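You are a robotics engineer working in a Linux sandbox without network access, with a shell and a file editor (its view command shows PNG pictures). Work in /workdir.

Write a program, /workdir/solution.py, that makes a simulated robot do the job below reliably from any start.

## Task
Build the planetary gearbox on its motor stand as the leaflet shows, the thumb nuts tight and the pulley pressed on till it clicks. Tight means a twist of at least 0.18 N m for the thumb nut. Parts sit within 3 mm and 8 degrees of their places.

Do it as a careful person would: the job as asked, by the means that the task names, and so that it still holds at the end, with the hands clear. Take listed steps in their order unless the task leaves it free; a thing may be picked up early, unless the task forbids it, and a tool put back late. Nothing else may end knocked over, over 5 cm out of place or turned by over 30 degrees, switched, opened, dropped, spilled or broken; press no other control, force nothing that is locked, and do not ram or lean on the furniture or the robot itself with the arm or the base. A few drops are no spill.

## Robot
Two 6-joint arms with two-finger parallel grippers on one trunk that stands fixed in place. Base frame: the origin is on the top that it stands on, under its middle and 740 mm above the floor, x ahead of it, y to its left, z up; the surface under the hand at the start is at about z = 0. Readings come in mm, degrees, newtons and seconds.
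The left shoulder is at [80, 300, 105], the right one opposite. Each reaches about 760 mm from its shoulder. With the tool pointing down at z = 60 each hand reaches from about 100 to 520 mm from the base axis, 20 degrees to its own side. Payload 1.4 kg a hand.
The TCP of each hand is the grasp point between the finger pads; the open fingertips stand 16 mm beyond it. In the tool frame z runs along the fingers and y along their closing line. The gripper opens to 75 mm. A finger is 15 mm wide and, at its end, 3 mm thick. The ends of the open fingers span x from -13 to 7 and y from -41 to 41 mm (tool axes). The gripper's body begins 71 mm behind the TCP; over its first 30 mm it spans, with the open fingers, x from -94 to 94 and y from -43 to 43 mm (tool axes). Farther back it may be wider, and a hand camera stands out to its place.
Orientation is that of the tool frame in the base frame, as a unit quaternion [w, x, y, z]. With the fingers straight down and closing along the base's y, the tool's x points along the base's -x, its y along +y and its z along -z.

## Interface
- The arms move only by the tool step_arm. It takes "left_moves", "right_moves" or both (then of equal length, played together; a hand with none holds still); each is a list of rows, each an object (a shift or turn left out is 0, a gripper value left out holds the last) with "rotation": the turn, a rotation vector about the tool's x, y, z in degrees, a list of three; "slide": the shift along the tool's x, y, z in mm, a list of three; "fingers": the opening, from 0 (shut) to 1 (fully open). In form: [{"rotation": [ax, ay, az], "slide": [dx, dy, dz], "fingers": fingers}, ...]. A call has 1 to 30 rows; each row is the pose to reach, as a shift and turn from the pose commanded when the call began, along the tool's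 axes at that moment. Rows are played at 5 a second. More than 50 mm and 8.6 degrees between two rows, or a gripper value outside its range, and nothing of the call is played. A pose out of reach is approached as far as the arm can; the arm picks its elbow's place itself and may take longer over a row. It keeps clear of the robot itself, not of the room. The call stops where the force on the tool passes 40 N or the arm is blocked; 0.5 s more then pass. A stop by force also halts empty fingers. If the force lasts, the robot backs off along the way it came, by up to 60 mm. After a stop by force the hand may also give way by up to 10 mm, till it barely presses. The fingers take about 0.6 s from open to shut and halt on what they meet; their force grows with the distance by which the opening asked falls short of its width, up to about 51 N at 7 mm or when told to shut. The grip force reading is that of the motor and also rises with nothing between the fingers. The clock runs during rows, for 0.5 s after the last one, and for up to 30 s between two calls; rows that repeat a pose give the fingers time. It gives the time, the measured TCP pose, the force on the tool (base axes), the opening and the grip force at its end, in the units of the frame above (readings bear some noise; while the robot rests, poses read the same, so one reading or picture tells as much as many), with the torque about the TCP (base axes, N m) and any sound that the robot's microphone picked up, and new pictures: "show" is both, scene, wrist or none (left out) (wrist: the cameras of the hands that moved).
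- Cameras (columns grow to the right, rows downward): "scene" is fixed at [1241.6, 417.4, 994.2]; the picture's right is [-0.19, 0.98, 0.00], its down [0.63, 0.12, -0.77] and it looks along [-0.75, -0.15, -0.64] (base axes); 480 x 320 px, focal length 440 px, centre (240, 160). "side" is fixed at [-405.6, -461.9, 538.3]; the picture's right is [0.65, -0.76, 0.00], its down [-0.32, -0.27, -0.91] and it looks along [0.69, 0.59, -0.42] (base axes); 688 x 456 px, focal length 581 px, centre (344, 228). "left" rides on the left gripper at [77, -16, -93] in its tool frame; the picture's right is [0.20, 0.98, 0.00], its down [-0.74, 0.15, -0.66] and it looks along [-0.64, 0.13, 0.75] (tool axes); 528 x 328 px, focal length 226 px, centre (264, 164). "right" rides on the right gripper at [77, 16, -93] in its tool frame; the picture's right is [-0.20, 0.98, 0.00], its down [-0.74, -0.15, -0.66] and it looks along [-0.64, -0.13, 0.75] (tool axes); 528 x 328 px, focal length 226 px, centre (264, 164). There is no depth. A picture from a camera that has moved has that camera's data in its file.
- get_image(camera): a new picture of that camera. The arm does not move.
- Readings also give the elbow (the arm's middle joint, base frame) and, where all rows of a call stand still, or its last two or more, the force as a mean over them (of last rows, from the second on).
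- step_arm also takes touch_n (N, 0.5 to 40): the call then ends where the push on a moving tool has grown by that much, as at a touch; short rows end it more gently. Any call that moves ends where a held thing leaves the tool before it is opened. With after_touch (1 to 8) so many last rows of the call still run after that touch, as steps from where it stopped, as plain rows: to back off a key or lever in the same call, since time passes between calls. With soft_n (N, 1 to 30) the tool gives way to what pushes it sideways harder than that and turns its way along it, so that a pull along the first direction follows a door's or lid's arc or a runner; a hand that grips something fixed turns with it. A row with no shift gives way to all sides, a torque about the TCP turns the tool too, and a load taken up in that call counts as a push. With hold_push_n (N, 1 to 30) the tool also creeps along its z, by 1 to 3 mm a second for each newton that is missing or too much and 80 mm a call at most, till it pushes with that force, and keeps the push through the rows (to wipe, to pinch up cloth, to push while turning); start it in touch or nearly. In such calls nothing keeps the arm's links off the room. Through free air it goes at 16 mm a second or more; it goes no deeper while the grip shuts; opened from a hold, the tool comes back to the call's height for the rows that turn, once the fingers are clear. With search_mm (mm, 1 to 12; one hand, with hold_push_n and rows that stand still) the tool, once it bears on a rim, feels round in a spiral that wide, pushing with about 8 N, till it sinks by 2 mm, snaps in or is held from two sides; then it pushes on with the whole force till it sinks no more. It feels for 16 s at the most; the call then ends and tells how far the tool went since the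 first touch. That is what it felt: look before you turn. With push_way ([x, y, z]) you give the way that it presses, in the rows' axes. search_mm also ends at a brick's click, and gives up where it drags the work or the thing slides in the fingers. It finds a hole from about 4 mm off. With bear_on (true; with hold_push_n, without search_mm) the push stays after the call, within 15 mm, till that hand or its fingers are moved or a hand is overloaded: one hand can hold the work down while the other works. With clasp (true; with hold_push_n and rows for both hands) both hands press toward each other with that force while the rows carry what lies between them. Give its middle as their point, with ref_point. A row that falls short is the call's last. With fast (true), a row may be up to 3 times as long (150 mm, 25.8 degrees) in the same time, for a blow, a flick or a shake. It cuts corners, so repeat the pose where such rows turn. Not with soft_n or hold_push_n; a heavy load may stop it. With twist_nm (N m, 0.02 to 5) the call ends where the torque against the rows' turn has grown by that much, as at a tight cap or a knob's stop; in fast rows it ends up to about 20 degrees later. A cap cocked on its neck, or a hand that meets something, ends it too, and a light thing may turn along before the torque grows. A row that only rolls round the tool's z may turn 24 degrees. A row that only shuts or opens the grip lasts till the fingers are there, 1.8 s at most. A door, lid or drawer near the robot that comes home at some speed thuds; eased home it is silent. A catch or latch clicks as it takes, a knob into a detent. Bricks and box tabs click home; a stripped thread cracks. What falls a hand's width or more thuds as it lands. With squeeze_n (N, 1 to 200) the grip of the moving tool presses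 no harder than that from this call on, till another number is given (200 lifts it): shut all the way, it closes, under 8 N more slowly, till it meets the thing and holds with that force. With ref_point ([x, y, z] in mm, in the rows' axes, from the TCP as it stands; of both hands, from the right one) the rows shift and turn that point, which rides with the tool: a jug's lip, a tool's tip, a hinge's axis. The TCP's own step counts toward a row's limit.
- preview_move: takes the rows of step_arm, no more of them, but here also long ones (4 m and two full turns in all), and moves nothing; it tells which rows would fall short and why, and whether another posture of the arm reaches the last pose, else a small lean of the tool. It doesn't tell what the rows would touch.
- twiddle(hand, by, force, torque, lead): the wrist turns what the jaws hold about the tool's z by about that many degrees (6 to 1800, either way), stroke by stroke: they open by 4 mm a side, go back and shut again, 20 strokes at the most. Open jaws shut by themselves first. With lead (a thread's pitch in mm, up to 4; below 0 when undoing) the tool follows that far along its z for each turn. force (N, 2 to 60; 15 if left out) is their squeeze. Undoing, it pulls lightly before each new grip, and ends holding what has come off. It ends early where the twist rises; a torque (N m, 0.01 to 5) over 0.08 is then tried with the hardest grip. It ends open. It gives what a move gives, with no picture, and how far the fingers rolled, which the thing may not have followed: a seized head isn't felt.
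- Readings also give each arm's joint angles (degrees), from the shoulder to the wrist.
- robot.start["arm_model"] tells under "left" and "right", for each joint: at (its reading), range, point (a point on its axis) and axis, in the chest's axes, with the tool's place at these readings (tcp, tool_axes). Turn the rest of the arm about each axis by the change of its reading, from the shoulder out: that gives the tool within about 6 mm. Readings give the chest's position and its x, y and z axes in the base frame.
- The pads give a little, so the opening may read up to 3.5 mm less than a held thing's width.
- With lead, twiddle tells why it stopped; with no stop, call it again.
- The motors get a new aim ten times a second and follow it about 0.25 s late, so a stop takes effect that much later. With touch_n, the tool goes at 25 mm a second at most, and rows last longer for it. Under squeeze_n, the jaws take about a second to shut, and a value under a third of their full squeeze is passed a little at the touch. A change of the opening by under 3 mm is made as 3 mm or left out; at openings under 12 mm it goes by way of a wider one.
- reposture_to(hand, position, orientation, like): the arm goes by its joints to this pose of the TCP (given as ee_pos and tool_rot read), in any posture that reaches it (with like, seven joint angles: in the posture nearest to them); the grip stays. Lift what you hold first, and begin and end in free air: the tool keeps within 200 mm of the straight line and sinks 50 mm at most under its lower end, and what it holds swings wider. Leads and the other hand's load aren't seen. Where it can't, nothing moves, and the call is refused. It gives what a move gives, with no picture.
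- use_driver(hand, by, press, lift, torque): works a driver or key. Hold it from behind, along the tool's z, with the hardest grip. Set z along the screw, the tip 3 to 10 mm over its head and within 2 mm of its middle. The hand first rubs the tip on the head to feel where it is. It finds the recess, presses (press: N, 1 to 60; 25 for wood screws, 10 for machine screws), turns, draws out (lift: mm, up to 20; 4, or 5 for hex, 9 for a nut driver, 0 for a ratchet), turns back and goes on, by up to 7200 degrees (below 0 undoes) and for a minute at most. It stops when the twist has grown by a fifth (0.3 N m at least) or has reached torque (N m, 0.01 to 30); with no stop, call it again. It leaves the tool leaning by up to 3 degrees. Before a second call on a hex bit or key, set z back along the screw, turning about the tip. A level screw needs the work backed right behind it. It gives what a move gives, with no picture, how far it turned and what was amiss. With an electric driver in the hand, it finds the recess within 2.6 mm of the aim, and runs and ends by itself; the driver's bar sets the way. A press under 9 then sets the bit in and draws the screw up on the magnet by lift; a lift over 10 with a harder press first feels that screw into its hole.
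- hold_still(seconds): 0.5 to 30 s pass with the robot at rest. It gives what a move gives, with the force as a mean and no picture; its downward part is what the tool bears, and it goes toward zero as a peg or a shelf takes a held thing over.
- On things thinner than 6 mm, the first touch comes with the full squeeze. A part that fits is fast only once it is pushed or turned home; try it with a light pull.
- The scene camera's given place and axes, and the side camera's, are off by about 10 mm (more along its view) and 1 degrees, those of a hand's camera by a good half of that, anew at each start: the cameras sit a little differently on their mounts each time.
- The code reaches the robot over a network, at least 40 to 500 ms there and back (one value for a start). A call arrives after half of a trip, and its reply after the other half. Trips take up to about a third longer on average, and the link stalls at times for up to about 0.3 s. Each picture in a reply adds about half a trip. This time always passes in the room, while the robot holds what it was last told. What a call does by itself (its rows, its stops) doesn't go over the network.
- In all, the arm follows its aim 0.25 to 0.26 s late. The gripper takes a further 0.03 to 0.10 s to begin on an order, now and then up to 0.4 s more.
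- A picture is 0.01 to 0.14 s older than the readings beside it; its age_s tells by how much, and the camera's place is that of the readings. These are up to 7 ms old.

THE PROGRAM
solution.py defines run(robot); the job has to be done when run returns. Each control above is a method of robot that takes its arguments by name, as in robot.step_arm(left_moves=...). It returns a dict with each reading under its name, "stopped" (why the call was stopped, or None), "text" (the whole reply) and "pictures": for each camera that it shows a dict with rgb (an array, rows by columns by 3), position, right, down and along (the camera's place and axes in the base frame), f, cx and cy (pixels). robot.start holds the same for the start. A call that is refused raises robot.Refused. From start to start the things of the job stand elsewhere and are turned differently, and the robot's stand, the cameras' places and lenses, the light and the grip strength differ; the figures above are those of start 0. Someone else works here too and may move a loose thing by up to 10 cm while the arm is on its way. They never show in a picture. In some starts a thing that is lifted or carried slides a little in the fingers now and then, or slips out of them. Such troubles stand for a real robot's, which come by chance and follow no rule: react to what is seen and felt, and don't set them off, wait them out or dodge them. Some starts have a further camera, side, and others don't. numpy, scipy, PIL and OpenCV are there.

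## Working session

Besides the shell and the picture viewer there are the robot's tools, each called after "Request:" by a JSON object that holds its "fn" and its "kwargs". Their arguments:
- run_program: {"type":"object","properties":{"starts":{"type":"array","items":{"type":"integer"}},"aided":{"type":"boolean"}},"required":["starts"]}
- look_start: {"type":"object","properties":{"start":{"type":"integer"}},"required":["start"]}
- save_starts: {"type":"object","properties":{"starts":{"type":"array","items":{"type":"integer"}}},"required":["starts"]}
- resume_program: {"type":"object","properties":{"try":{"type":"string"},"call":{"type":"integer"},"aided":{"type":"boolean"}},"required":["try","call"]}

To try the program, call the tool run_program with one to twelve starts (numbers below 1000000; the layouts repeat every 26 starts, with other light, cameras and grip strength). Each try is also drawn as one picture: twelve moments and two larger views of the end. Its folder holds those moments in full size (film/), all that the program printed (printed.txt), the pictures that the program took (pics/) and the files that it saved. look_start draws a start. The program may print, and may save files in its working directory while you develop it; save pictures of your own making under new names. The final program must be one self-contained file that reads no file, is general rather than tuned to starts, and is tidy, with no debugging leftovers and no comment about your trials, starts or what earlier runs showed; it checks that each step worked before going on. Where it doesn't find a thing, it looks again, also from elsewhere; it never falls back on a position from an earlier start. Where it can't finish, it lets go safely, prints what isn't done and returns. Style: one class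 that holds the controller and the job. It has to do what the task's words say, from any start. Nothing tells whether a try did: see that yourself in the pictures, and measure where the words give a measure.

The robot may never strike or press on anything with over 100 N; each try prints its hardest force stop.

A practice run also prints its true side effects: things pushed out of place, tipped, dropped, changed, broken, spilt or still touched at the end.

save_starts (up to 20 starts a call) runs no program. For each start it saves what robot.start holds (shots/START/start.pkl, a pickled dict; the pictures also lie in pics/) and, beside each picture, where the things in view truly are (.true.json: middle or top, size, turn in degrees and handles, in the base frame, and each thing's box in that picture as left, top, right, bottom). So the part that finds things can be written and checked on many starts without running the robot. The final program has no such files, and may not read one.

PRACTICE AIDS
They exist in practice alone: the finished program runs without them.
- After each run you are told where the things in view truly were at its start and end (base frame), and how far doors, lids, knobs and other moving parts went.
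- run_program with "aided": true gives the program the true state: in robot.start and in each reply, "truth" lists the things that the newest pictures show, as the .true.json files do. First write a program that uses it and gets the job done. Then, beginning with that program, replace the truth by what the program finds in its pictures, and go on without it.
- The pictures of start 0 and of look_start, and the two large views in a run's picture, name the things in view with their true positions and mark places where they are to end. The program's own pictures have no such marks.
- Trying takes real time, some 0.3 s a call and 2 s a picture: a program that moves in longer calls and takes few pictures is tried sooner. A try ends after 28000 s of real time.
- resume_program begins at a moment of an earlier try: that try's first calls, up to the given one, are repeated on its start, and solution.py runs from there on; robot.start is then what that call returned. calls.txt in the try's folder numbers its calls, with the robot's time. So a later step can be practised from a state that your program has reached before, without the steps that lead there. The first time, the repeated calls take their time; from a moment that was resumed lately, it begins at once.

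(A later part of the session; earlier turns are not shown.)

```bash
cd /workdir && wc -l src/*.py dev/*.py && cat src/a_head.py src/b_shapes.py src/c_hand.py
```

```text
    94 src/a_head.py
   215 src/b_shapes.py
   114 src/c_hand.py
   168 src/d_vision.py
   147 src/e_filter.py
   255 src/f_see.py
   251 src/g_move.py
    59 src/h_find.py
   295 src/i_hand.py
    97 src/j_nut.py
    76 src/k_run.py
     3 src/z_tail.py
   136 dev/base.py
    28 dev/body.py
    41 dev/bodyfit.py
   125 dev/devjob.py
     7 dev/ed.py
    25 dev/errfit.py
    14 dev/errs.py
    54 dev/fitdims.py
    73 dev/fitfinger.py
    31 dev/gamma.py
    47 dev/hand.py
    49 dev/initgeo.py
  1774 dev/lib.py
    71 dev/mock.py
    51 dev/models.py
     5 dev/pack.py
    11 dev/sheet.py
    13 dev/showfit.py
    26 dev/stiff.py
    27 dev/sweeps.py
     9 dev/tail_full.py
    38 dev/tail_probe.py
   141 dev/vis.py
  4570 total
"""Builds the planetary gearbox on its motor stand.

The hand cameras find the parts by colour and measure them by fitting edge
models. One Kalman filter holds the places of all parts and the errors of both
arms. Lengths are in mm, joint angles in degrees, small turns in radians.
"""
import functools
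import itertools
from types import SimpleNamespace as Record

import cv2
import numpy as np
from scipy.sparse.csgraph import dijkstra
from scipy.spatial import cKDTree
from scipy.spatial.transform import Rotation

cv2.setNumThreads(1)

# ---------------------------------------------------------------- poses


def length(v):
    return np.sqrt(np.einsum('...i,...i', v, v))


def unit(v):
    return v / (length(v)[..., None] + 1e-12)


def wrap(angle, period):
    return (angle + period / 2) % period - period / 2


def cross_matrix(v):
    return np.cross(np.eye(3), np.asarray(v)[..., None, :])


def pose(step):
    """The pose of a shift and a rotation vector, or the poses of many."""
    step = np.array(step, float)
    T = np.zeros(step.shape[:-1] + (4, 4))
    T[..., :3, :3] = Rotation.from_rotvec(step.reshape(-1, 6)[:, 3:]).as_matrix().reshape(T.shape[:-2] + (3, 3))
    T[..., :3, 3] = step[..., :3]
    T[..., 3, 3] = 1
    return T


def place(x=0., y=0., z=0., yaw=0.):
    x, y, z, yaw = np.broadcast_arrays(x, y, z, yaw)
    return pose(np.stack([x, y, z, 0 * x, 0 * x, np.radians(yaw)], -1))


def axes_pose(axes, origin):
    U, _, V = np.linalg.svd(np.transpose(axes))
    T = place(*origin)
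    T[:3, :3] = U @ V
    return T


inv = np.linalg.inv


def gap(A, B):
    """The shift and rotation vector from pose A to pose B, in A's axes."""
    D = inv(A) @ B
    turn = Rotation.from_matrix(D[..., :3, :3].reshape(-1, 3, 3)).as_rotvec()
    return np.concatenate([D[..., :3, 3], turn.reshape(D.shape[:-2] + (3,))], -1)


def apply(T, points):
    return points @ np.swapaxes(T[..., :3, :3], -1, -2) + T[..., None, :3, 3]


def adjoint(T):
    R = T[:3, :3]
    return np.block([[R, cross_matrix(T[:3, 3]) @ R], [np.zeros((3, 3)), R]])


def yaw_of(T):
    return np.degrees(np.arctan2(T[..., 1, 0], T[..., 0, 0]))


def tilt_of(T):
    return np.degrees(np.arccos(np.clip(T[..., 2, 2], -1, 1)))


def spread(*sigmas):
    """Variances of three shifts (mm) and three turns (degrees)."""
    return np.r_[sigmas[:3], np.radians(sigmas[3:])] ** 2


def polar(radius, angle):
    return np.stack([radius * np.cos(np.radians(angle)), radius * np.sin(np.radians(angle))], -1)


# ---------------------------------------------------------------- the parts

THIRDS = np.array([0., 120., 240.])
STUDS, PINS = polar(58, THIRDS), polar(30, THIRDS)
DECK, STAGE, STUD_TOP = 56., 24.5, 122.
# The leaflet's steps: the part, which earlier one carries it (0 is the stand), where on that one, how high and how
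# turned, and how far above its seat it begins to engage. Carriers and planets are turned relative to the stand.
LEAFLET = [('carrier', 0, (0, 0), DECK, 60, 4.5), ('sun', 0, (0, 0), DECK + 4.5, 0, 13),
           *[('planet', 1, pin, 4.3, 15, 18.7) for pin in PINS], ('ring', 0, (0, 0), DECK, 0, 66),
           ('geared plate', 1, (0, 0), 18.8, 0, 4.5), ('carrier', 7, (0, 0), 4.3, 60, 19),
           *[('planet', 8, pin, 4.3, 15, 18.7) for pin in PINS], ('ring', 0, (0, 0), DECK + STAGE, 0, 41.5),
           ('output plate', 8, (0, 0), 18.8, 0, 4.5), ('cover', 0, (0, 0), DECK + 2 * STAGE, 0, 17),
           *[('nut', 14, stud, 5, 0, 12) for stud in STUDS],
           ('bearing', 14, (0, 0), 5, 0, 24), ('pulley', 13, (0, 0), 21, 0, 15)]
# How far above its seat the sliding fit of a part ends; from there on it is screwed or pressed.
RELEASE = {'nut': 6., 'bearing': 18., 'pulley': 9.}
PITCH, TIGHT = 1., 0.18
MAT, PLAIN, RED, ORANGE, YELLOW, BLUE = range(6)
KINDRED = {PLAIN: [PLAIN], RED: [RED], BLUE: [BLUE], ORANGE: [ORANGE, YELLOW], YELLOW: [YELLOW, ORANGE]}


def circle(radius, at=(0, 0), n=36):
    return polar(radius, np.arange(n) * 360 / n) + at


def threefold(outline):
    return np.vstack([outline @ place(yaw=a)[:2, :2].T for a in THIRDS])


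def triangle(reach, corner):
    return threefold(polar(corner, np.linspace(-60, 60, 9)) + (reach, 0))


def lugged_disc():
    return threefold(np.vstack([polar(8.05, np.linspace(-90, 90, 11)) + STUDS[0],
                                polar(53, np.linspace(8.74, 111.26, 28))]))


def loft(rings, hole=False, blind=False, creased=True, weight=1.):
    """A solid or a hole through stacked outlines; weight tells how well its edges show."""
    return Record(rings=np.array(rings, float), hole=hole, blind=blind, creased=creased, weight=weight)


def prism(outline, *heights, **options):
    return loft([np.c_[outline, np.full(len(outline), z)] for z in heights], **options)


def post(radius, at, foot, top, chamfer, n=24, **options):
    profile = (radius, foot), (radius, top - chamfer), (radius - chamfer, top)
    return loft([np.c_[circle(r, at, n), np.full(n, z)] for r, z in profile], **options)


def teeth(count, root, tip, widths, foot, top, turn=0., weight=0.6):
    def section(z, narrowing, slope):
        side = np.array([[r, -w / 2 * narrowing, z + slope * k] for r, w, k in
                         zip((root, (root + tip) / 2, tip), widths, (0, 0.5, 1))])
        return np.vstack([side, side[::-1] * (1, -1, 1)])[::1 if tip > root else -1]
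    rings = np.array([section(foot, 0.1, 1.4), section(foot + 1.8, 1, 0),
                      section(top - 1.8, 1, 0), section(top, 0.1, -1.4)])
    return [loft(apply(place(yaw=turn + 360 * i / count), rings), creased=False, weight=weight)
            for i in range(count)]


def gear(foot, top):
    return [prism(circle(12), foot, top)] + teeth(12, 12, 17.05, (3.7, 2.9, 1.7), foot, top)


def holed_plate():
    return [prism(triangle(30, 9.2), 0, 4)] + [prism(circle(5.05, p, 24), 0, 4, hole=True) for p in PINS]


def stud_holes(top):
    return [prism(circle(3.3, s, 16), 0, top, hole=True) for s in STUDS]


def across(width, height, turns, at=(0, 0), cost=0.):
    """Grips: the middle, the fingertips' height, the turn of the closing line, the width and a cost."""
    return [(*at, height, turn, width, cost) for turn in turns]


def catalogue():
    """Every kind of part: its solids, colour, number, period of symmetry and grips."""
    any_way, tooth_gaps = np.arange(0, 360, 15), np.arange(15, 360, 30)
    gear_grips = across(33.5, 4.5, tooth_gaps) + across(33.5, 7.5, tooth_gaps, cost=0.7)
    arc = np.linspace(-26.6, 26.6, 4)
    window = np.vstack([polar(42.85, arc), polar(21, arc[::-1])])
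    return {
        'stand': Record(
            colour=PLAIN, count=1, period=120, grips=[],
            lofts=[prism(triangle(58, 16), 0, 6, weight=0.5), prism(circle(30), 6, 48, weight=0),
                   prism(lugged_disc(), 48, DECK), prism(circle(17.7), DECK, DECK + 4.5),
                   post(5.55, (0, 0), DECK + 4.5, 73.2, 1.1, n=6)]
            + [prism(circle(7, s, 24), 6, 48, weight=0.3) for s in STUDS]
            + [post(2.85, s, DECK, STUD_TOP, 0.8, weight=0.6) for s in STUDS]),
        'carrier': Record(
            colour=PLAIN, count=2, period=120,
            lofts=[prism(triangle(30, 9.2), 0, 4.2), prism(circle(18.15, n=48), 0, 4.2, hole=True)]
            + [post(4.85, p, 4.2, 23, 1.3, creased=False) for p in PINS],
            grips=[g for a, p in zip(THIRDS, PINS) for g in
                   across(61.7, 11, (a + 90, a + 270), -p / 2) + across(9.7, 9, any_way[::2], p, cost=3)]),
        'sun': Record(
            colour=YELLOW, count=1, period=60, grips=gear_grips,
            lofts=gear(0, 14) + [prism(circle(5.82, n=6), 0, 14, hole=True, weight=1.5)]),
        'planet': Record(
            colour=RED, count=6, period=30, grips=gear_grips,
            lofts=gear(0, 14) + [prism(circle(5.05, n=24), 0, 14, hole=True)]),
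        'ring': Record(
            colour=BLUE, count=2, period=120,
            lofts=[prism(lugged_disc(), 0, STAGE), prism(circle(47.9, n=72), 0, STAGE, hole=True, weight=0.5)]
            + stud_holes(STAGE) + teeth(36, 47.9, 43, (4.8, 3.6, 1.9), 0, STAGE, weight=0.2),
            grips=[g for a in range(5, 360, 10) if abs(wrap(a, 120)) > 20
                   for z, cost in ((13, 0), (17.5, 1.5)) for g in across(11, z, (a, a + 180), polar(47.7, a), cost)]),
        'geared plate': Record(
            colour=YELLOW, count=1, period=120, grips=across(33.5, 12.5, tooth_gaps),
            lofts=holed_plate() + [prism(circle(17.9, n=48), 4, 8.5, weight=0.4)] + gear(8.5, 23.5)),
        'output plate': Record(
            colour=ORANGE, count=1, period=120, grips=across(14, 18, any_way),
            lofts=holed_plate() + [post(7, (0, 0), 4, 35.7, 1, creased=False)]),
        'cover': Record(
            colour=PLAIN, count=1, period=120, grips=across(42, 6.5, any_way),
            lofts=[prism(lugged_disc(), 0, 5), prism(circle(21, n=48), 5, 13),
                   prism(circle(16.2, n=48), 5, 13, hole=True, blind=True), prism(circle(8.85), 0, 5, hole=True)]
            + stud_holes(5) + [prism(window @ place(yaw=a + 60)[:2, :2].T, 0, 5, hole=True) for a in THIRDS]),
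        'nut': Record(
            colour=PLAIN, count=3, period=0, grips=across(25.5, 3.5, any_way),
            lofts=[prism(circle(7.1), 0, 4.3, weight=0.2), prism(circle(12.7), 4.3, 13.2),
                   prism(circle(4.6, n=16), 13.2, 13.3, weight=1.5),
                   prism(circle(3.2, n=16), 0, 13.3, hole=True, weight=1.5)]),
        'bearing': Record(
            colour=PLAIN, count=1, period=0, grips=across(32, 3, any_way),
            lofts=[prism(circle(16.05, n=48), 0, 9), prism(circle(13.25), 8.9, 9, hole=True),
                   prism(circle(9.95), 8.9, 9), prism(circle(7.35), 0, 9, hole=True)]),
        'pulley': Record(
            colour=PLAIN, count=1, period=0, grips=across(40, 3, any_way),
            lofts=[prism(circle(20.1, n=48), 0, 1.5), prism(circle(17, n=48), 1.5, 16.5, weight=0.3),
                   prism(circle(20.1, n=48), 16.5, 18), prism(circle(7.35), 0, 18, hole=True)]),
    }


def edge_model(lofts, step=1.5):
    """Points on the edges of the solids, with their direction and the normals of both faces."""
    rows = []
    for solid in lofts:
        S = solid.rings[:, ::-1] if solid.hole else solid.rings
        N = np.roll(S, -1, 1)
        walls = unit(np.cross(N[:-1] - S[:-1] + N[1:] - S[1:], S[1:] - S[:-1] + N[1:] - N[:-1]))
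        up = np.zeros_like(walls[:1]) + (0, 0, 1)
        faces = np.concatenate([up if solid.blind else -up, walls, up])
        for rim, group in (1, (S, N, faces[:-1], faces[1:])), (0, (S[:-1], S[1:], np.roll(walls, 1, 1), walls)):
            A, B, one, other = (x.reshape(-1, 3) for x in group)
            crease = ((one * other).sum(1) < 0.8) & bool(solid.creased and rim)
            size = length(B - A)
            count = np.maximum(1, np.round(size / step)).astype(int)
            weight = solid.weight * np.minimum(size / count / step, 1) * np.where(one[:, 2] < -0.99, 0.5, 1)
            i = np.repeat(np.arange(len(A)), count * (size > 0.3) * (weight > 0))
            t = (np.arange(len(i)) - np.searchsorted(i, i) + 0.5) / count[i]
            rows.append(np.c_[A[i] + (B - A)[i] * t[:, None], unit(B - A)[i], one[i], other[i], crease[i], weight[i]])
    E = np.vstack(rows)
    return Record(points=E[:, :3], ways=E[:, 3:6], one=E[:, 6:9], other=E[:, 9:12],
                  crease=E[:, 12] > 0, weights=E[:, 13])


def build_shape(kind):
    """Adds to a catalogue entry its edges, half-millimetre voxels, surface and top faces."""
    shape = Record(**vars(kind), **vars(edge_model(kind.lofts)))
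    corners = np.vstack([solid.rings.reshape(-1, 3) for solid in kind.lofts])
    shape.low, shape.high = corners.min(0) - 1, corners.max(0) + 1
    shape.radius, shape.height = length(corners[:, :2]).max(), corners[:, 2].max()
    shape.hull = np.vstack([solid.rings[:, ::2].reshape(-1, 3) for solid in kind.lofts if not solid.hole])
    V = np.zeros(np.ceil((shape.high - shape.low) * 2).astype(int)[::-1], np.uint8)
    for solid in kind.lofts:
        levels = solid.rings[:, :, 2].mean(1)
        for k, z in enumerate(shape.low[2] + (np.arange(len(V)) + 0.5) / 2):
            if levels[0] <= z < levels[-1]:
                j = np.searchsorted(levels, z, 'right') - 1
                t = (z - levels[j]) / (levels[j + 1] - levels[j])
                outline = (solid.rings[j] * (1 - t) + solid.rings[j + 1] * t - shape.low)[:, :2]
                cv2.fillPoly(V[k], [np.round((outline * 2 - 0.5) * 16).astype(np.int32)], int(not solid.hole), shift=4)

    def core(voxels, size=3):
        inner = np.array([cv2.erode(layer, np.ones((size, size), np.uint8)) for layer in voxels])
        inner[1:-1] &= inner[:-2] & inner[2:]
        return inner

    coarse = np.ascontiguousarray(V[::2, ::2, ::2])
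    surface = np.argwhere(coarse > core(coarse))[:, ::-1] + shape.low + 0.25
    shape.tree = cKDTree(surface)
    shape.sparse = surface[np.unique(np.floor(surface / 7), axis=0, return_index=True)[1]]
    top = (len(coarse) - coarse[::-1].argmax(0)) * coarse.any(0)
    top = top.astype(np.uint8)
    flat = np.argwhere((top > 0) & (cv2.erode(top, np.ones((3, 3))) == top))
    flat = flat[::len(flat) // 150 + 1]
    shape.skin = np.c_[flat[:, ::-1], top[tuple(flat.T)]] + shape.low + 0.25
    shape.voxels = core(V).view(bool)
    return shape


def hidden(shape, points, eye):
    """Which of the points the shape hides from the eye, all in the shape's frame."""
    rays = unit(eye - points)
    rays = np.where(np.abs(rays) < 1e-6, 1e-6, rays)
    a, b = (shape.low - points) / rays, (shape.high - points) / rays
    enter, leave = np.maximum(np.minimum(a, b).max(1), 0.6), np.maximum(a, b).min(1)
    result = np.zeros(len(points), bool)
    i = np.nonzero(leave > enter)[0]
    if len(i):
        samples = np.linspace(0, 1, int(min((leave - enter)[i].max() / 0.9 + 2, 110)))
        t = (enter[i, None] + (leave - enter)[i, None] * samples).astype(np.float32)
        start, way = np.float32(2 * (points[i] - shape.low)), np.float32(2 * rays[i])
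        cells = [np.clip((start[:, c, None] + way[:, c, None] * t).astype(np.int32), 0, shape.voxels.shape[2 - c] - 1)
                 for c in (2, 1, 0)]
        result[i] = shape.voxels[tuple(cells)].any(1)
    return result


# ---------------------------------------------------------------- the robot

JOINTS = [0, 1, 3, 4, 5, 6]
FRICTION = np.array([0.3, 0.8, 0.5, 0.6, 0.75, 0.45])  # degrees of command that a joint ignores
STIFFNESS = np.array([80, 80, 80, 10, 10, 10]) * 1000.  # N mm a radian
FULL_OPENING = 75.
TILTS = (-15, 0, 10, 20, 30, 38, 45)
DOWN = np.diag([-1., 1., -1., 1.])
# Sections of a finger in the tool frame: z, back and front x, inner and outer y.
FINGER = np.array([[-63, -84.4, 0.0, 3.9, 29.3], [-51, -67.0, 4.4, 3.2, 25.1], [-36, -51.2, 6.4, 2.4, 17.1],
                   [-21, -37.5, 6.0, 1.3, 11.0], [-9, -26.7, 5.5, 0.6, 7.0], [-1, -19.8, 5.8, 0.2, 5.6],
                   [5, -14.2, 5.8, 0, 4.5], [10, -9.7, 5.9, 0, 3.6], [15, -5.0, 5.8, 0, 2.7]])
TIP = np.array([0.4, 0., 15.])
PINCH = np.array([-1.5, 0., 10.])
# Spheres (x, y, z, radius) round the gripper's body, and round the mast between the arms.
GRIPPER = np.array([[-44, 0, -130, 42], [-44, 0, -90, 32], [25, 0, -115, 16]]
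                   + [[x, y, -82, 22] for x in (-74, -44, -12) for y in (-28, 0, 28)], float)
MAST = np.array([[*p, 25, 27] for p in circle(27, n=8)] + [[0, 0, 75, 45]]
                + [[-0.3 * (z - 70), 0, z, 30] for z in range(110, 660, 25)], float)


def finger_rings(opening):
    rings = np.array([[[back, inner, z], [front, inner, z], [front, outer, z], [back, 0.8 * outer + 0.2 * inner, z]]
                      for z, back, front, inner, outer in FINGER]) + (0, opening / 2, 0)
    return rings, (rings * (1, -1, 1))[:, ::-1]


@functools.cache
def finger_spheres(opening):
    """Points on both fingers' surfaces, closer together towards the tips."""
    spheres = []
    for z in np.r_[np.arange(-63, -20, 7), np.arange(-16, 0, 4), 3, 6, 9, 12, 15]:
        back, front, inner, outer = (np.interp(z, FINGER[:, 0], FINGER[:, c]) for c in range(1, 5))
        radius = (outer - inner) / 2
        middle = opening / 2 + inner + radius
        row = np.linspace(back + radius, front - radius, int((front - back) / (radius + 1.5)) + 1)
        spheres += [[x, side * middle, min(z, TIP[2] - radius), radius] for x in row for side in (-1, 1)]
    return np.array(spheres)


def leant(tilt):
    """The tool's turn when it points down, leant about its closing line so that it reaches farther."""
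    return DOWN @ pose([0, 0, 0, 0, -np.radians(tilt), 0])


def holds_of(shape):
    """The tool's poses in a part's frame, grouped by width; poses alike by the part's symmetry share a number."""
    corners, holds = finger_rings(0)[0].reshape(-1, 3), []
    for width in sorted({grip[4] for grip in shape.grips}):
        opening, rows, keys = min(width + 14, FULL_OPENING), [], {}
        fingers = finger_spheres(round(opening))
        for (x, y, z, turn, _, cost), tilt in itertools.product([g for g in shape.grips if g[4] == width], TILTS):
            lean = leant(tilt) @ place(*-PINCH)
            T = place(x, y, z - apply(lean, corners)[:, 2].min(), turn - 90) @ lean
            back = turn - turn % shape.period if shape.period else turn
            key = (*np.round(place(yaw=-back)[:2, :2] @ (x, y) + 0.001), z, turn - back, tilt)
            if (shape.tree.query(apply(T, fingers[:, :3]))[0] - fingers[:, 3]).min() > 0.8:
                rows.append((T, tilt, cost, shape.height - z, keys.setdefault(key, len(keys))))
        T, tilt, cost, depth, alike = map(np.array, zip(*rows))
        holds.append(Record(T=T, tilt=tilt, cost=cost, depth=depth.max(), alike=alike, width=width, opening=opening))
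    return holds


def within_row_limits(start, poses, pace):
    """The poses, with more put before any that is farther off than one row may go, and which pose each leads to."""
    rows, sources = [], []
    for i, (before, after) in enumerate(zip([start, *poses], poses)):
        step = gap(before, after)
        count = int(max(length(step[:3]) / 49, np.degrees(length(step[3:])) / 8.4) / pace) + 1
        rows += list(before @ pose(np.linspace(0, 1, count + 1)[1:, None] * step))
        sources += [i] * count
    return np.array(rows), sources


def chain(arm, q):
    """How each link is displaced from the arm model's posture, at joint angles q."""
    angle = np.radians(q - arm.at)[..., None, None]
    R = np.eye(3) + np.sin(angle) * arm.cross + (1 - np.cos(angle)) * (arm.cross @ arm.cross)
    T = np.zeros(R.shape[:-2] + (4, 4))
    T[..., :3, :3], T[..., 3, 3] = R, 1
    T[..., :3, 3] = arm.pivots - (R @ arm.pivots[..., None])[..., 0]
    for j in range(1, 6):
        T[..., j, :, :] = T[..., j - 1, :, :] @ T[..., j, :, :]
    return T


def joint_twists(arm, links, about):
    """How the point about moves and the tool turns for a radian of each joint."""
    axes = (links[..., :3, :3] @ arm.axes[..., None])[..., 0]
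    pivots = (links[..., :3, :3] @ arm.pivots[..., None])[..., 0] + links[..., :3, 3]
    return np.swapaxes(np.concatenate([np.cross(axes, about[..., None, :] - pivots), axes], -1), -1, -2)


def solve_joints(arm, goals, q, low, high, firmness=200., rounds=25):
    """Joint angles for tool poses, begun at q, and by how much they miss; firmness weighs the turn."""
    q = np.clip(np.broadcast_to(q, goals.shape[:-2] + (6,)), low, high)
    weights = np.array([1, 1, 1, firmness, firmness, firmness])
    for _ in range(rounds):
        links = chain(arm, q)
        T = links[..., 5, :, :] @ arm.home
        miss = (T[..., :3, :3] @ gap(T, goals).reshape(q.shape[:-1] + (2, 3, 1))[..., 0].swapaxes(-1, -2))
        miss = miss.swapaxes(-1, -2).reshape(q.shape) * weights
        if np.abs(miss).max() < 0.01:
            break
        J = joint_twists(arm, links, T[..., :3, 3]) * weights[:, None]
        pull = (miss[..., None, :] @ J)[..., 0, :]
        J = J * ~(((q <= low) & (pull < 0)) | ((q >= high) & (pull > 0)))[..., None, :]
        Jt = np.swapaxes(J, -1, -2)
        damping = (20 + 10 * length(miss))[..., None, None] * np.eye(6)
        step = np.degrees(np.linalg.solve(Jt @ J + damping, Jt @ miss[..., None]))[..., 0]
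        q = np.clip(q + step / np.maximum(1, np.abs(step).max(-1, keepdims=True) / 25), low, high)
    return q, length(miss)
```

```bash
cd /workdir && cat src/d_vision.py src/e_filter.py
```

```text
# ---------------------------------------------------------------- pictures


def make_view(picture):
    """A picture with what the edge fits need of it."""
    image = cv2.GaussianBlur(picture['rgb'].astype(np.float32), (0, 0), 0.6)
    gx, gy = cv2.Sobel(image, -1, 1, 0, scale=1 / 8), cv2.Sobel(image, -1, 0, 1, scale=1 / 8)
    xx, xy, yy = (gx * gx).sum(2), (gx * gy).sum(2), (gy * gy).sum(2)
    grain = np.dstack([xx - yy, 2 * xy]) / (xx + yy + 1e-3)[..., None]
    return Record(image=image, grain=grain, contrast=np.sqrt(xx + yy), focal=picture['f'],
                  centre=np.array([picture['cx'], picture['cy']]) - 0.5, free=np.ones(image.shape[:2], bool),
                  told=axes_pose([picture['right'], picture['down'], picture['along']], picture['position']))


def colour_labels(view, mat):
    """Labels each pixel by its colour beside the mat's; also gives the mat's colour in this picture."""
    logs = np.log(cv2.GaussianBlur(view.image, (0, 0), 0.6) + 12)
    chroma = logs[..., ::2] - logs[..., 1:2]
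    greenish = (chroma.sum(2) < -0.2) & (chroma[..., 0] < -0.08) & (chroma[..., 1] < 0.08) & view.free
    if greenish.mean() > 0.05:
        mat = np.median(chroma[greenish], 0)
    cast = (mat[0] - mat[1] + 0.4 * -mat.sum()) / 2
    red, blue = chroma[..., 0] - cast, chroma[..., 1] + cast
    labels = np.where(red + blue < 0.45 * mat.sum(), MAT, PLAIN).astype(np.uint8)
    labels[(blue > 0.08) & (blue - red > 0.4)] = BLUE
    warm = (red - blue > 0.4) & (red > -0.1)
    hue = blue / np.minimum(blue - red, -0.01)
    labels[warm] = np.where(hue > 0.78, YELLOW, ORANGE)[warm]
    labels[(red > 0.2) & (hue < 0.35)] = RED
    return labels, mat


def project(view, points):
    return points[..., :2] / np.maximum(points[..., 2:], 1) * view.focal + view.centre


def in_sight(view, points):
    """Which points of the camera's frame fall on the free part of the picture, and their pixels."""
    height, width = view.free.shape
    pixels = np.round(project(view, points))
    inside = (points[..., 2] > 15) & (pixels > 2).all(-1) & (pixels < (width - 3, height - 3)).all(-1)
    column, row = np.moveaxis((pixels * inside[..., None]).astype(int), -1, 0)
    return inside & view.free[row, column], (row, column)


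def outline_mask(view, groups, grow=0):
    """The pixels within the convex outline of each group of points of the camera's frame."""
    mask = np.zeros(view.free.shape, np.uint8)
    for points in groups:
        pixels = np.round(np.clip(project(view, points), -3000, 3000)).astype(np.int32)
        cv2.fillConvexPoly(mask, cv2.convexHull(pixels), 1)
    return cv2.dilate(mask, np.ones((2 * grow + 1,) * 2, np.uint8)) > 0


def unhidden(view, T, points, blockers):
    """The indices of the points of a part at T that are in sight and behind none of the blockers."""
    i = np.nonzero(in_sight(view, apply(T, points))[0])[0]
    for shape, B in blockers:
        back = inv(B)
        i = i[~hidden(shape, apply(back @ T, points[i]), back[:3, 3])]
    return i


def contour(shape, T, every=1):
    """The indices of the model's edge points that face the camera as an outline or a crease."""
    rays = unit(inv(T)[:3, 3] - shape.points)
    one, other = (shape.one * rays).sum(1) > 0, (shape.other * rays).sum(1) > 0
    showing = ((one ^ other) | (shape.crease & one)) & (np.abs((shape.ways * rays).sum(1)) < 0.95)
    return np.nonzero(showing)[0][::every]


def edge_pixels(view, T, points, ways):
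    """Where edge points lie in the picture, and their normals there."""
    pixels = project(view, apply(T, points))
    along = unit(project(view, apply(T, points + 0.1 * ways)) - pixels)
    return pixels, along[:, ::-1] * (1, -1)


def doubled(normals):
    return np.c_[normals[:, 0] ** 2 - normals[:, 1] ** 2, 2 * normals[:, 0] * normals[:, 1]]


def shift_scores(view, pixels, normals, weights, reach):
    """How well edges lie on those of the picture, for every shift up to reach."""
    if not hasattr(view, 'edges'):
        strength = view.contrast / (view.contrast + 8) * view.free
        view.edges = cv2.GaussianBlur(view.grain * np.float32(strength[..., None]), (0, 0), 1)
    low = np.floor(pixels.min(0)).astype(int)
    size = np.ceil(pixels.max(0)).astype(int) - low + 1
    template = np.zeros((size[1], size[0], 2), np.float32)
    np.add.at(template, tuple(np.round(pixels - low).astype(int).T[::-1]), doubled(normals) * weights[:, None])
    padded = cv2.copyMakeBorder(view.edges, *[reach] * 4, cv2.BORDER_CONSTANT)
    window = padded[low[1]:low[1] + size[1] + 2 * reach, low[0]:low[0] + size[0] + 2 * reach]
    return cv2.matchTemplate(window, template, cv2.TM_CCORR) / weights.sum()


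def fit_edges(view, T, points, ways, weights, prior, prior_info, widths):
    """Moves the pose T till the edge points lie on the picture's edges, matching within ever fewer pixels."""
    rows = np.arange(len(points))
    for width in widths:
        pixels, normals = edge_pixels(view, T, points, ways)
        steps = np.arange(-np.ceil(2.5 * width) - 1, np.ceil(2.5 * width) + 1.01, 0.5)
        x, y = np.float32(pixels.T[..., None] + normals.T[..., None] * steps)
        profile = cv2.remap(view.image, x, y, cv2.INTER_CUBIC, borderMode=cv2.BORDER_REPLICATE)
        slope = length(profile[:, 2:] - profile[:, :-2])
        before, peak, after = slope[:, :-2], slope[:, 1:-1], slope[:, 2:]
        is_peak = (peak >= before) & (peak > after)
        offsets = steps[2:-2] + is_peak * 0.25 * (before - after) / np.minimum(before - 2 * peak + after, -1e-6)
        agreement = (cv2.remap(view.grain, x, y, cv2.INTER_LINEAR)[:, 2:-2] * doubled(normals)[:, None]).sum(2)
        strength = is_peak * peak ** 2 / (peak ** 2 + 60) * np.clip(0.2 + agreement, 0, 1)
        seen = apply(T, points)
        pull = (np.c_[normals, -(normals * seen[:, :2]).sum(1) / seen[:, 2]] * view.focal / seen[:, 2:]) @ T[:3, :3]
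        J = np.c_[pull, np.cross(points, pull)]
        step, away = np.zeros(6), gap(prior, T)
        for _ in range(4):
            misses = offsets - (J @ step)[:, None]
            liking = strength * np.exp(-0.5 * (misses / width) ** 2)
            best = (liking * np.minimum(peak, 60) ** 0.5).argmax(1)
            trust = weights * liking[rows, best]
            info, force = (J.T * trust) @ J, J.T @ (trust * misses[rows, best])
            change = np.linalg.solve(info + prior_info, force - prior_info @ (away + step))
            step += change
        T = T @ pose(step)
    away = gap(prior, T)
    return Record(T=T, info=info, force=force - info @ change, score=trust.sum() / weights.sum(),
                  surprise=away @ prior_info @ away)


def finger_edges(opening, eye):
    """The fingers' outline as seen from the eye: points and directions in the tool frame."""
    model = edge_model([loft(rings[1:], creased=False) for rings in finger_rings(opening)], 2.)
    i = contour(model, place(*-eye))
    i = i[model.points[i, 2] > FINGER[1, 0] + 0.1]
    return model.points[i], model.ways[i]


def find_mount(shots, told):
    """The camera's pose on the tool, from pictures of the fingers at known openings."""
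    def outline(view, opening, T):
        points, ways = finger_edges(opening, inv(T)[:3, 3])
        i = in_sight(view, apply(T, points))[0]
        return points[i], ways[i], np.ones(i.sum())

    trials = []
    for depth in range(-27, 28, 3):
        T, scores = place(z=depth) @ inv(told), 0
        for view, opening in shots:
            points, ways, weights = outline(view, opening, T)
            scores = scores + shift_scores(view, *edge_pixels(view, T, points, ways), weights * (points[:, 2] > -35), 34)
        shift = (np.array(np.unravel_index(scores.argmax(), scores.shape))[::-1] - 34) * T[2, 3] / view.focal
        trials.append((scores.max(), place(*shift) @ T))
    T = max(trials, key=lambda trial: trial[0])[1]
    to_camera = adjoint(inv(told))
    prior_info = to_camera.T @ np.diag(1 / spread(4, 4, 9, 0.4, 0.4, 0.4)) @ to_camera
    for width in 4, 3, 2, 1.5, 1, 0.8, 0.8:
        fits = [fit_edges(view, T, *outline(view, opening, T), T, 1e9 * np.eye(6), [width]) for view, opening in shots]
        T = T @ pose(np.linalg.solve(sum(f.info for f in fits) + prior_info,
                                     sum(f.force for f in fits) - prior_info @ gap(inv(told), T)))
    return inv(T)


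def mask_hand(view, mount, opening):
    """Takes the gripper out of the free part of a hand camera's picture."""
    groups = [rings[k:k + 2].reshape(-1, 3) for rings in finger_rings(opening) for k in range(len(FINGER) - 1)]
    groups.append(np.array(list(itertools.product((-96, 12), (-70, 70), (-100, -64))), float))
    view.free &= ~outline_mask(view, [apply(inv(mount), points) for points in groups], 2)


# ---------------------------------------------------------------- the job

SLOTS = 44
CELL = 10.
HOVER = 14.
# How a part may have shifted unnoticed since it was last seen.
ON_MAT, IN_SEAT = np.diag(spread(2, 2, 0, 0, 0, 3)), np.diag(spread(0.2, 0.2, 0.2, 0.2, 0.2, 2))
GRID = np.stack(np.meshgrid(np.arange(-700, 1000, CELL), np.arange(-1100, 1100, CELL), [0.], indexing='ij'), -1)[:, :, 0]


def cell_of(points):
    cells = np.round((points[..., :2] - GRID[0, 0, :2]) / CELL).astype(int)
    return tuple(np.moveaxis(np.clip(cells, 0, np.array(GRID.shape[:2]) - 1), -1, 0))


class Job:
    """The controller and the job. A step that fails and may be tried anew raises RuntimeError."""

    def __init__(self, robot):
        self.robot = robot
        self.shapes = {kind: build_shape(entry) for kind, entry in catalogue().items()}
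        self.holds = {kind: holds_of(shape) for kind, shape in self.shapes.items()}
        self.covariance = np.zeros((6 * SLOTS, 6 * SLOTS))
        self.nodes, self.parts, self.built, self.stand = [], [], [], None
        self.active, self.heard, self.spent, self.node_count = None, '', set(), 0
        self.mat = np.zeros(GRID.shape[:2], bool)
        self.sharpness, self.searched = np.zeros((2,) + self.mat.shape)
        self.off_mat = np.zeros(self.mat.shape)
        self.random = np.random.default_rng(0)
        self.arms = [self.make_arm(side, robot.start) for side in ('left', 'right')]
        self.note(robot.start)

    def make_arm(self, side, start):
        model, chest = start['arm_model'][side], np.array(start['chest position'])
        pivots, axes = np.array(model['point'])[JOINTS] + chest, unit(np.array(model['axis'])[JOINTS])
        low, high = np.array(model['range'])[JOINTS].T
        low[2] = 10
        foot = place(*pivots[0, :2])
        told = inv(self.read_pose(start, side)) @ make_view(start['pictures'][side]).told
        at = np.array(model['at'])[JOINTS]
        return self.add_node(
            np.eye(4), None, (0.5, 0.5, 0.5, 0.2, 0.2, 0.2), side=side, at=at, q=at, pivots=pivots, axes=axes,
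            cross=cross_matrix(axes), low=low, high=high, foot=foot, told=told, mount=told, load=None,
            home=axes_pose(model['tool_axes'], model['tcp'] + chest), command=self.read_pose(start, side),
            mat_colour=np.array([-0.27, -0.16]),
            base=self.add_node(foot, None, (8, 8, 6, 0.3, 0.3, 0.3)),
            wrist=self.add_node(np.eye(4), None, (1.2, 1, 2, 0.4, 0.4, 0.4)),
            zeros=self.add_node(None, None, (1, 0.7, 0.7, 2.5, 2.5, 3.5), angles=np.zeros(6)))

    # -- the filter: every node is a pose relative to its parent, or an arm's joint zeros

    def add_node(self, T, parent, sigmas, **more):
        slot = min(set(range(SLOTS)) - {node.slot for node in self.nodes})
        self.node_count += 1
        node = Record(number=self.node_count, slot=slot, span=slice(6 * slot, 6 * slot + 6), T=T, parent=parent, **more)
        self.nodes.append(node)
        self.reset(node, spread(*sigmas) if T is not None else np.radians(sigmas) ** 2)
        return node

    def reset(self, node, variances):
        self.covariance[node.span] = self.covariance[:, node.span] = 0
        self.covariance[node.span, node.span] = np.diag(variances)

    def loosen(self, node, *sigmas):
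        self.covariance[node.span, node.span] += np.diag(spread(*sigmas))

    def links(self, arm, q):
        return arm.base.T @ inv(arm.foot) @ chain(arm, q + arm.zeros.angles)

    def tool(self, arm, q):
        """Where the tool truly is at the joint readings q."""
        return self.links(arm, q)[..., 5, :, :] @ arm.home @ arm.wrist.T @ arm.T

    def joints(self, arm, goals, q, margin=0.5, **options):
        """The joint readings at which the tool is truly at the goals, and by how much it misses."""
        zeros = arm.zeros.angles
        goals = arm.foot @ inv(arm.base.T) @ goals @ inv(arm.wrist.T @ arm.T)
        q, miss = solve_joints(arm, goals, q + zeros, arm.low + zeros + margin, arm.high + zeros - margin, **options)
        return q - zeros, miss

    def where(self, node):
        if node is None:
            return np.eye(4)
        return self.tool(node, node.q) if node in self.arms else self.where(node.parent) @ node.T

    def twists(self, node):
        """How each of the filter's states moves a node, in the base frame."""
        J = np.zeros((6, 6 * SLOTS)) if node is None or node in self.arms else self.twists(node.parent)
        if node is not None:
            J[:, node.span] = adjoint(self.where(node))
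        if node in self.arms:
            J[:, node.wrist.span] = J[:, node.span]
            J[:, node.base.span] = adjoint(node.base.T)
            J[:, node.zeros.span] = joint_twists(node, self.links(node, node.q), np.zeros(3))
        return J

    def relation(self, frame, node):
        """A node's pose in a frame (or for an arm, in its camera's), and how the states move it there."""
        origin, W = self.where(frame) @ getattr(frame, 'mount', np.eye(4)), self.where(node)
        return inv(origin) @ W, adjoint(inv(W)) @ (self.twists(node) - self.twists(frame))

    def absorb(self, frame, node, measured, info, force=0.):
        """Updates all states by one measurement of a node's pose in a frame."""
        total = np.zeros(6 * SLOTS)
        for _ in range(4):
            T, J = self.relation(frame, node)
            PJ = self.covariance @ J.T
            gain = PJ @ inv(np.eye(6) + info @ J @ PJ)
            steps = (gain @ (force + info @ (gap(T, measured) + J @ total)) - total).reshape(-1, 6)
            total += steps.ravel()
            poses = pose(steps)
            for other in self.nodes:
                if other.T is None:
                    other.angles = other.angles + np.degrees(steps[other.slot])
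                else:
                    other.T = other.T @ poses[other.slot]
            if np.abs(steps).max() < 2:
                break
        self.covariance -= gain @ info @ PJ.T
        self.covariance = (self.covariance + self.covariance.T) / 2

    def anchor(self, node, parent, turn=0.):
        """Hands a node to another parent, or turns it about its axis, keeping what is known of it."""
        W = self.where(node) @ place(yaw=turn)
        F = np.eye(6 * SLOTS)
        F[node.span] = adjoint(inv(W)) @ (self.twists(node) - self.twists(parent))
        self.covariance = F @ self.covariance @ F.T
        node.T, node.parent = inv(self.where(parent)) @ W, parent

    def assume(self, frame, node, T, *sigmas):
        self.absorb(frame, node, T, np.diag(1 / spread(*sigmas)))

    def add_part(self, kind, T, parent=None, sigmas=(150, 150, 0.05, 0.05, 0.05, 10)):
        part = self.add_node(T, parent, sigmas, kind=kind, shape=self.shapes[kind],
                             turn_known=False, sharpest=0., misses=0, slack=ON_MAT)
        self.parts.append(part)
        return part

    def forget(self, part):
        self.reset(part, np.zeros(6))
        self.parts.remove(part)
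        self.nodes.remove(part)

    def loose(self, kind=None):
        return [part for part in self.parts if part.parent is None and kind in (None, part.kind)]
```

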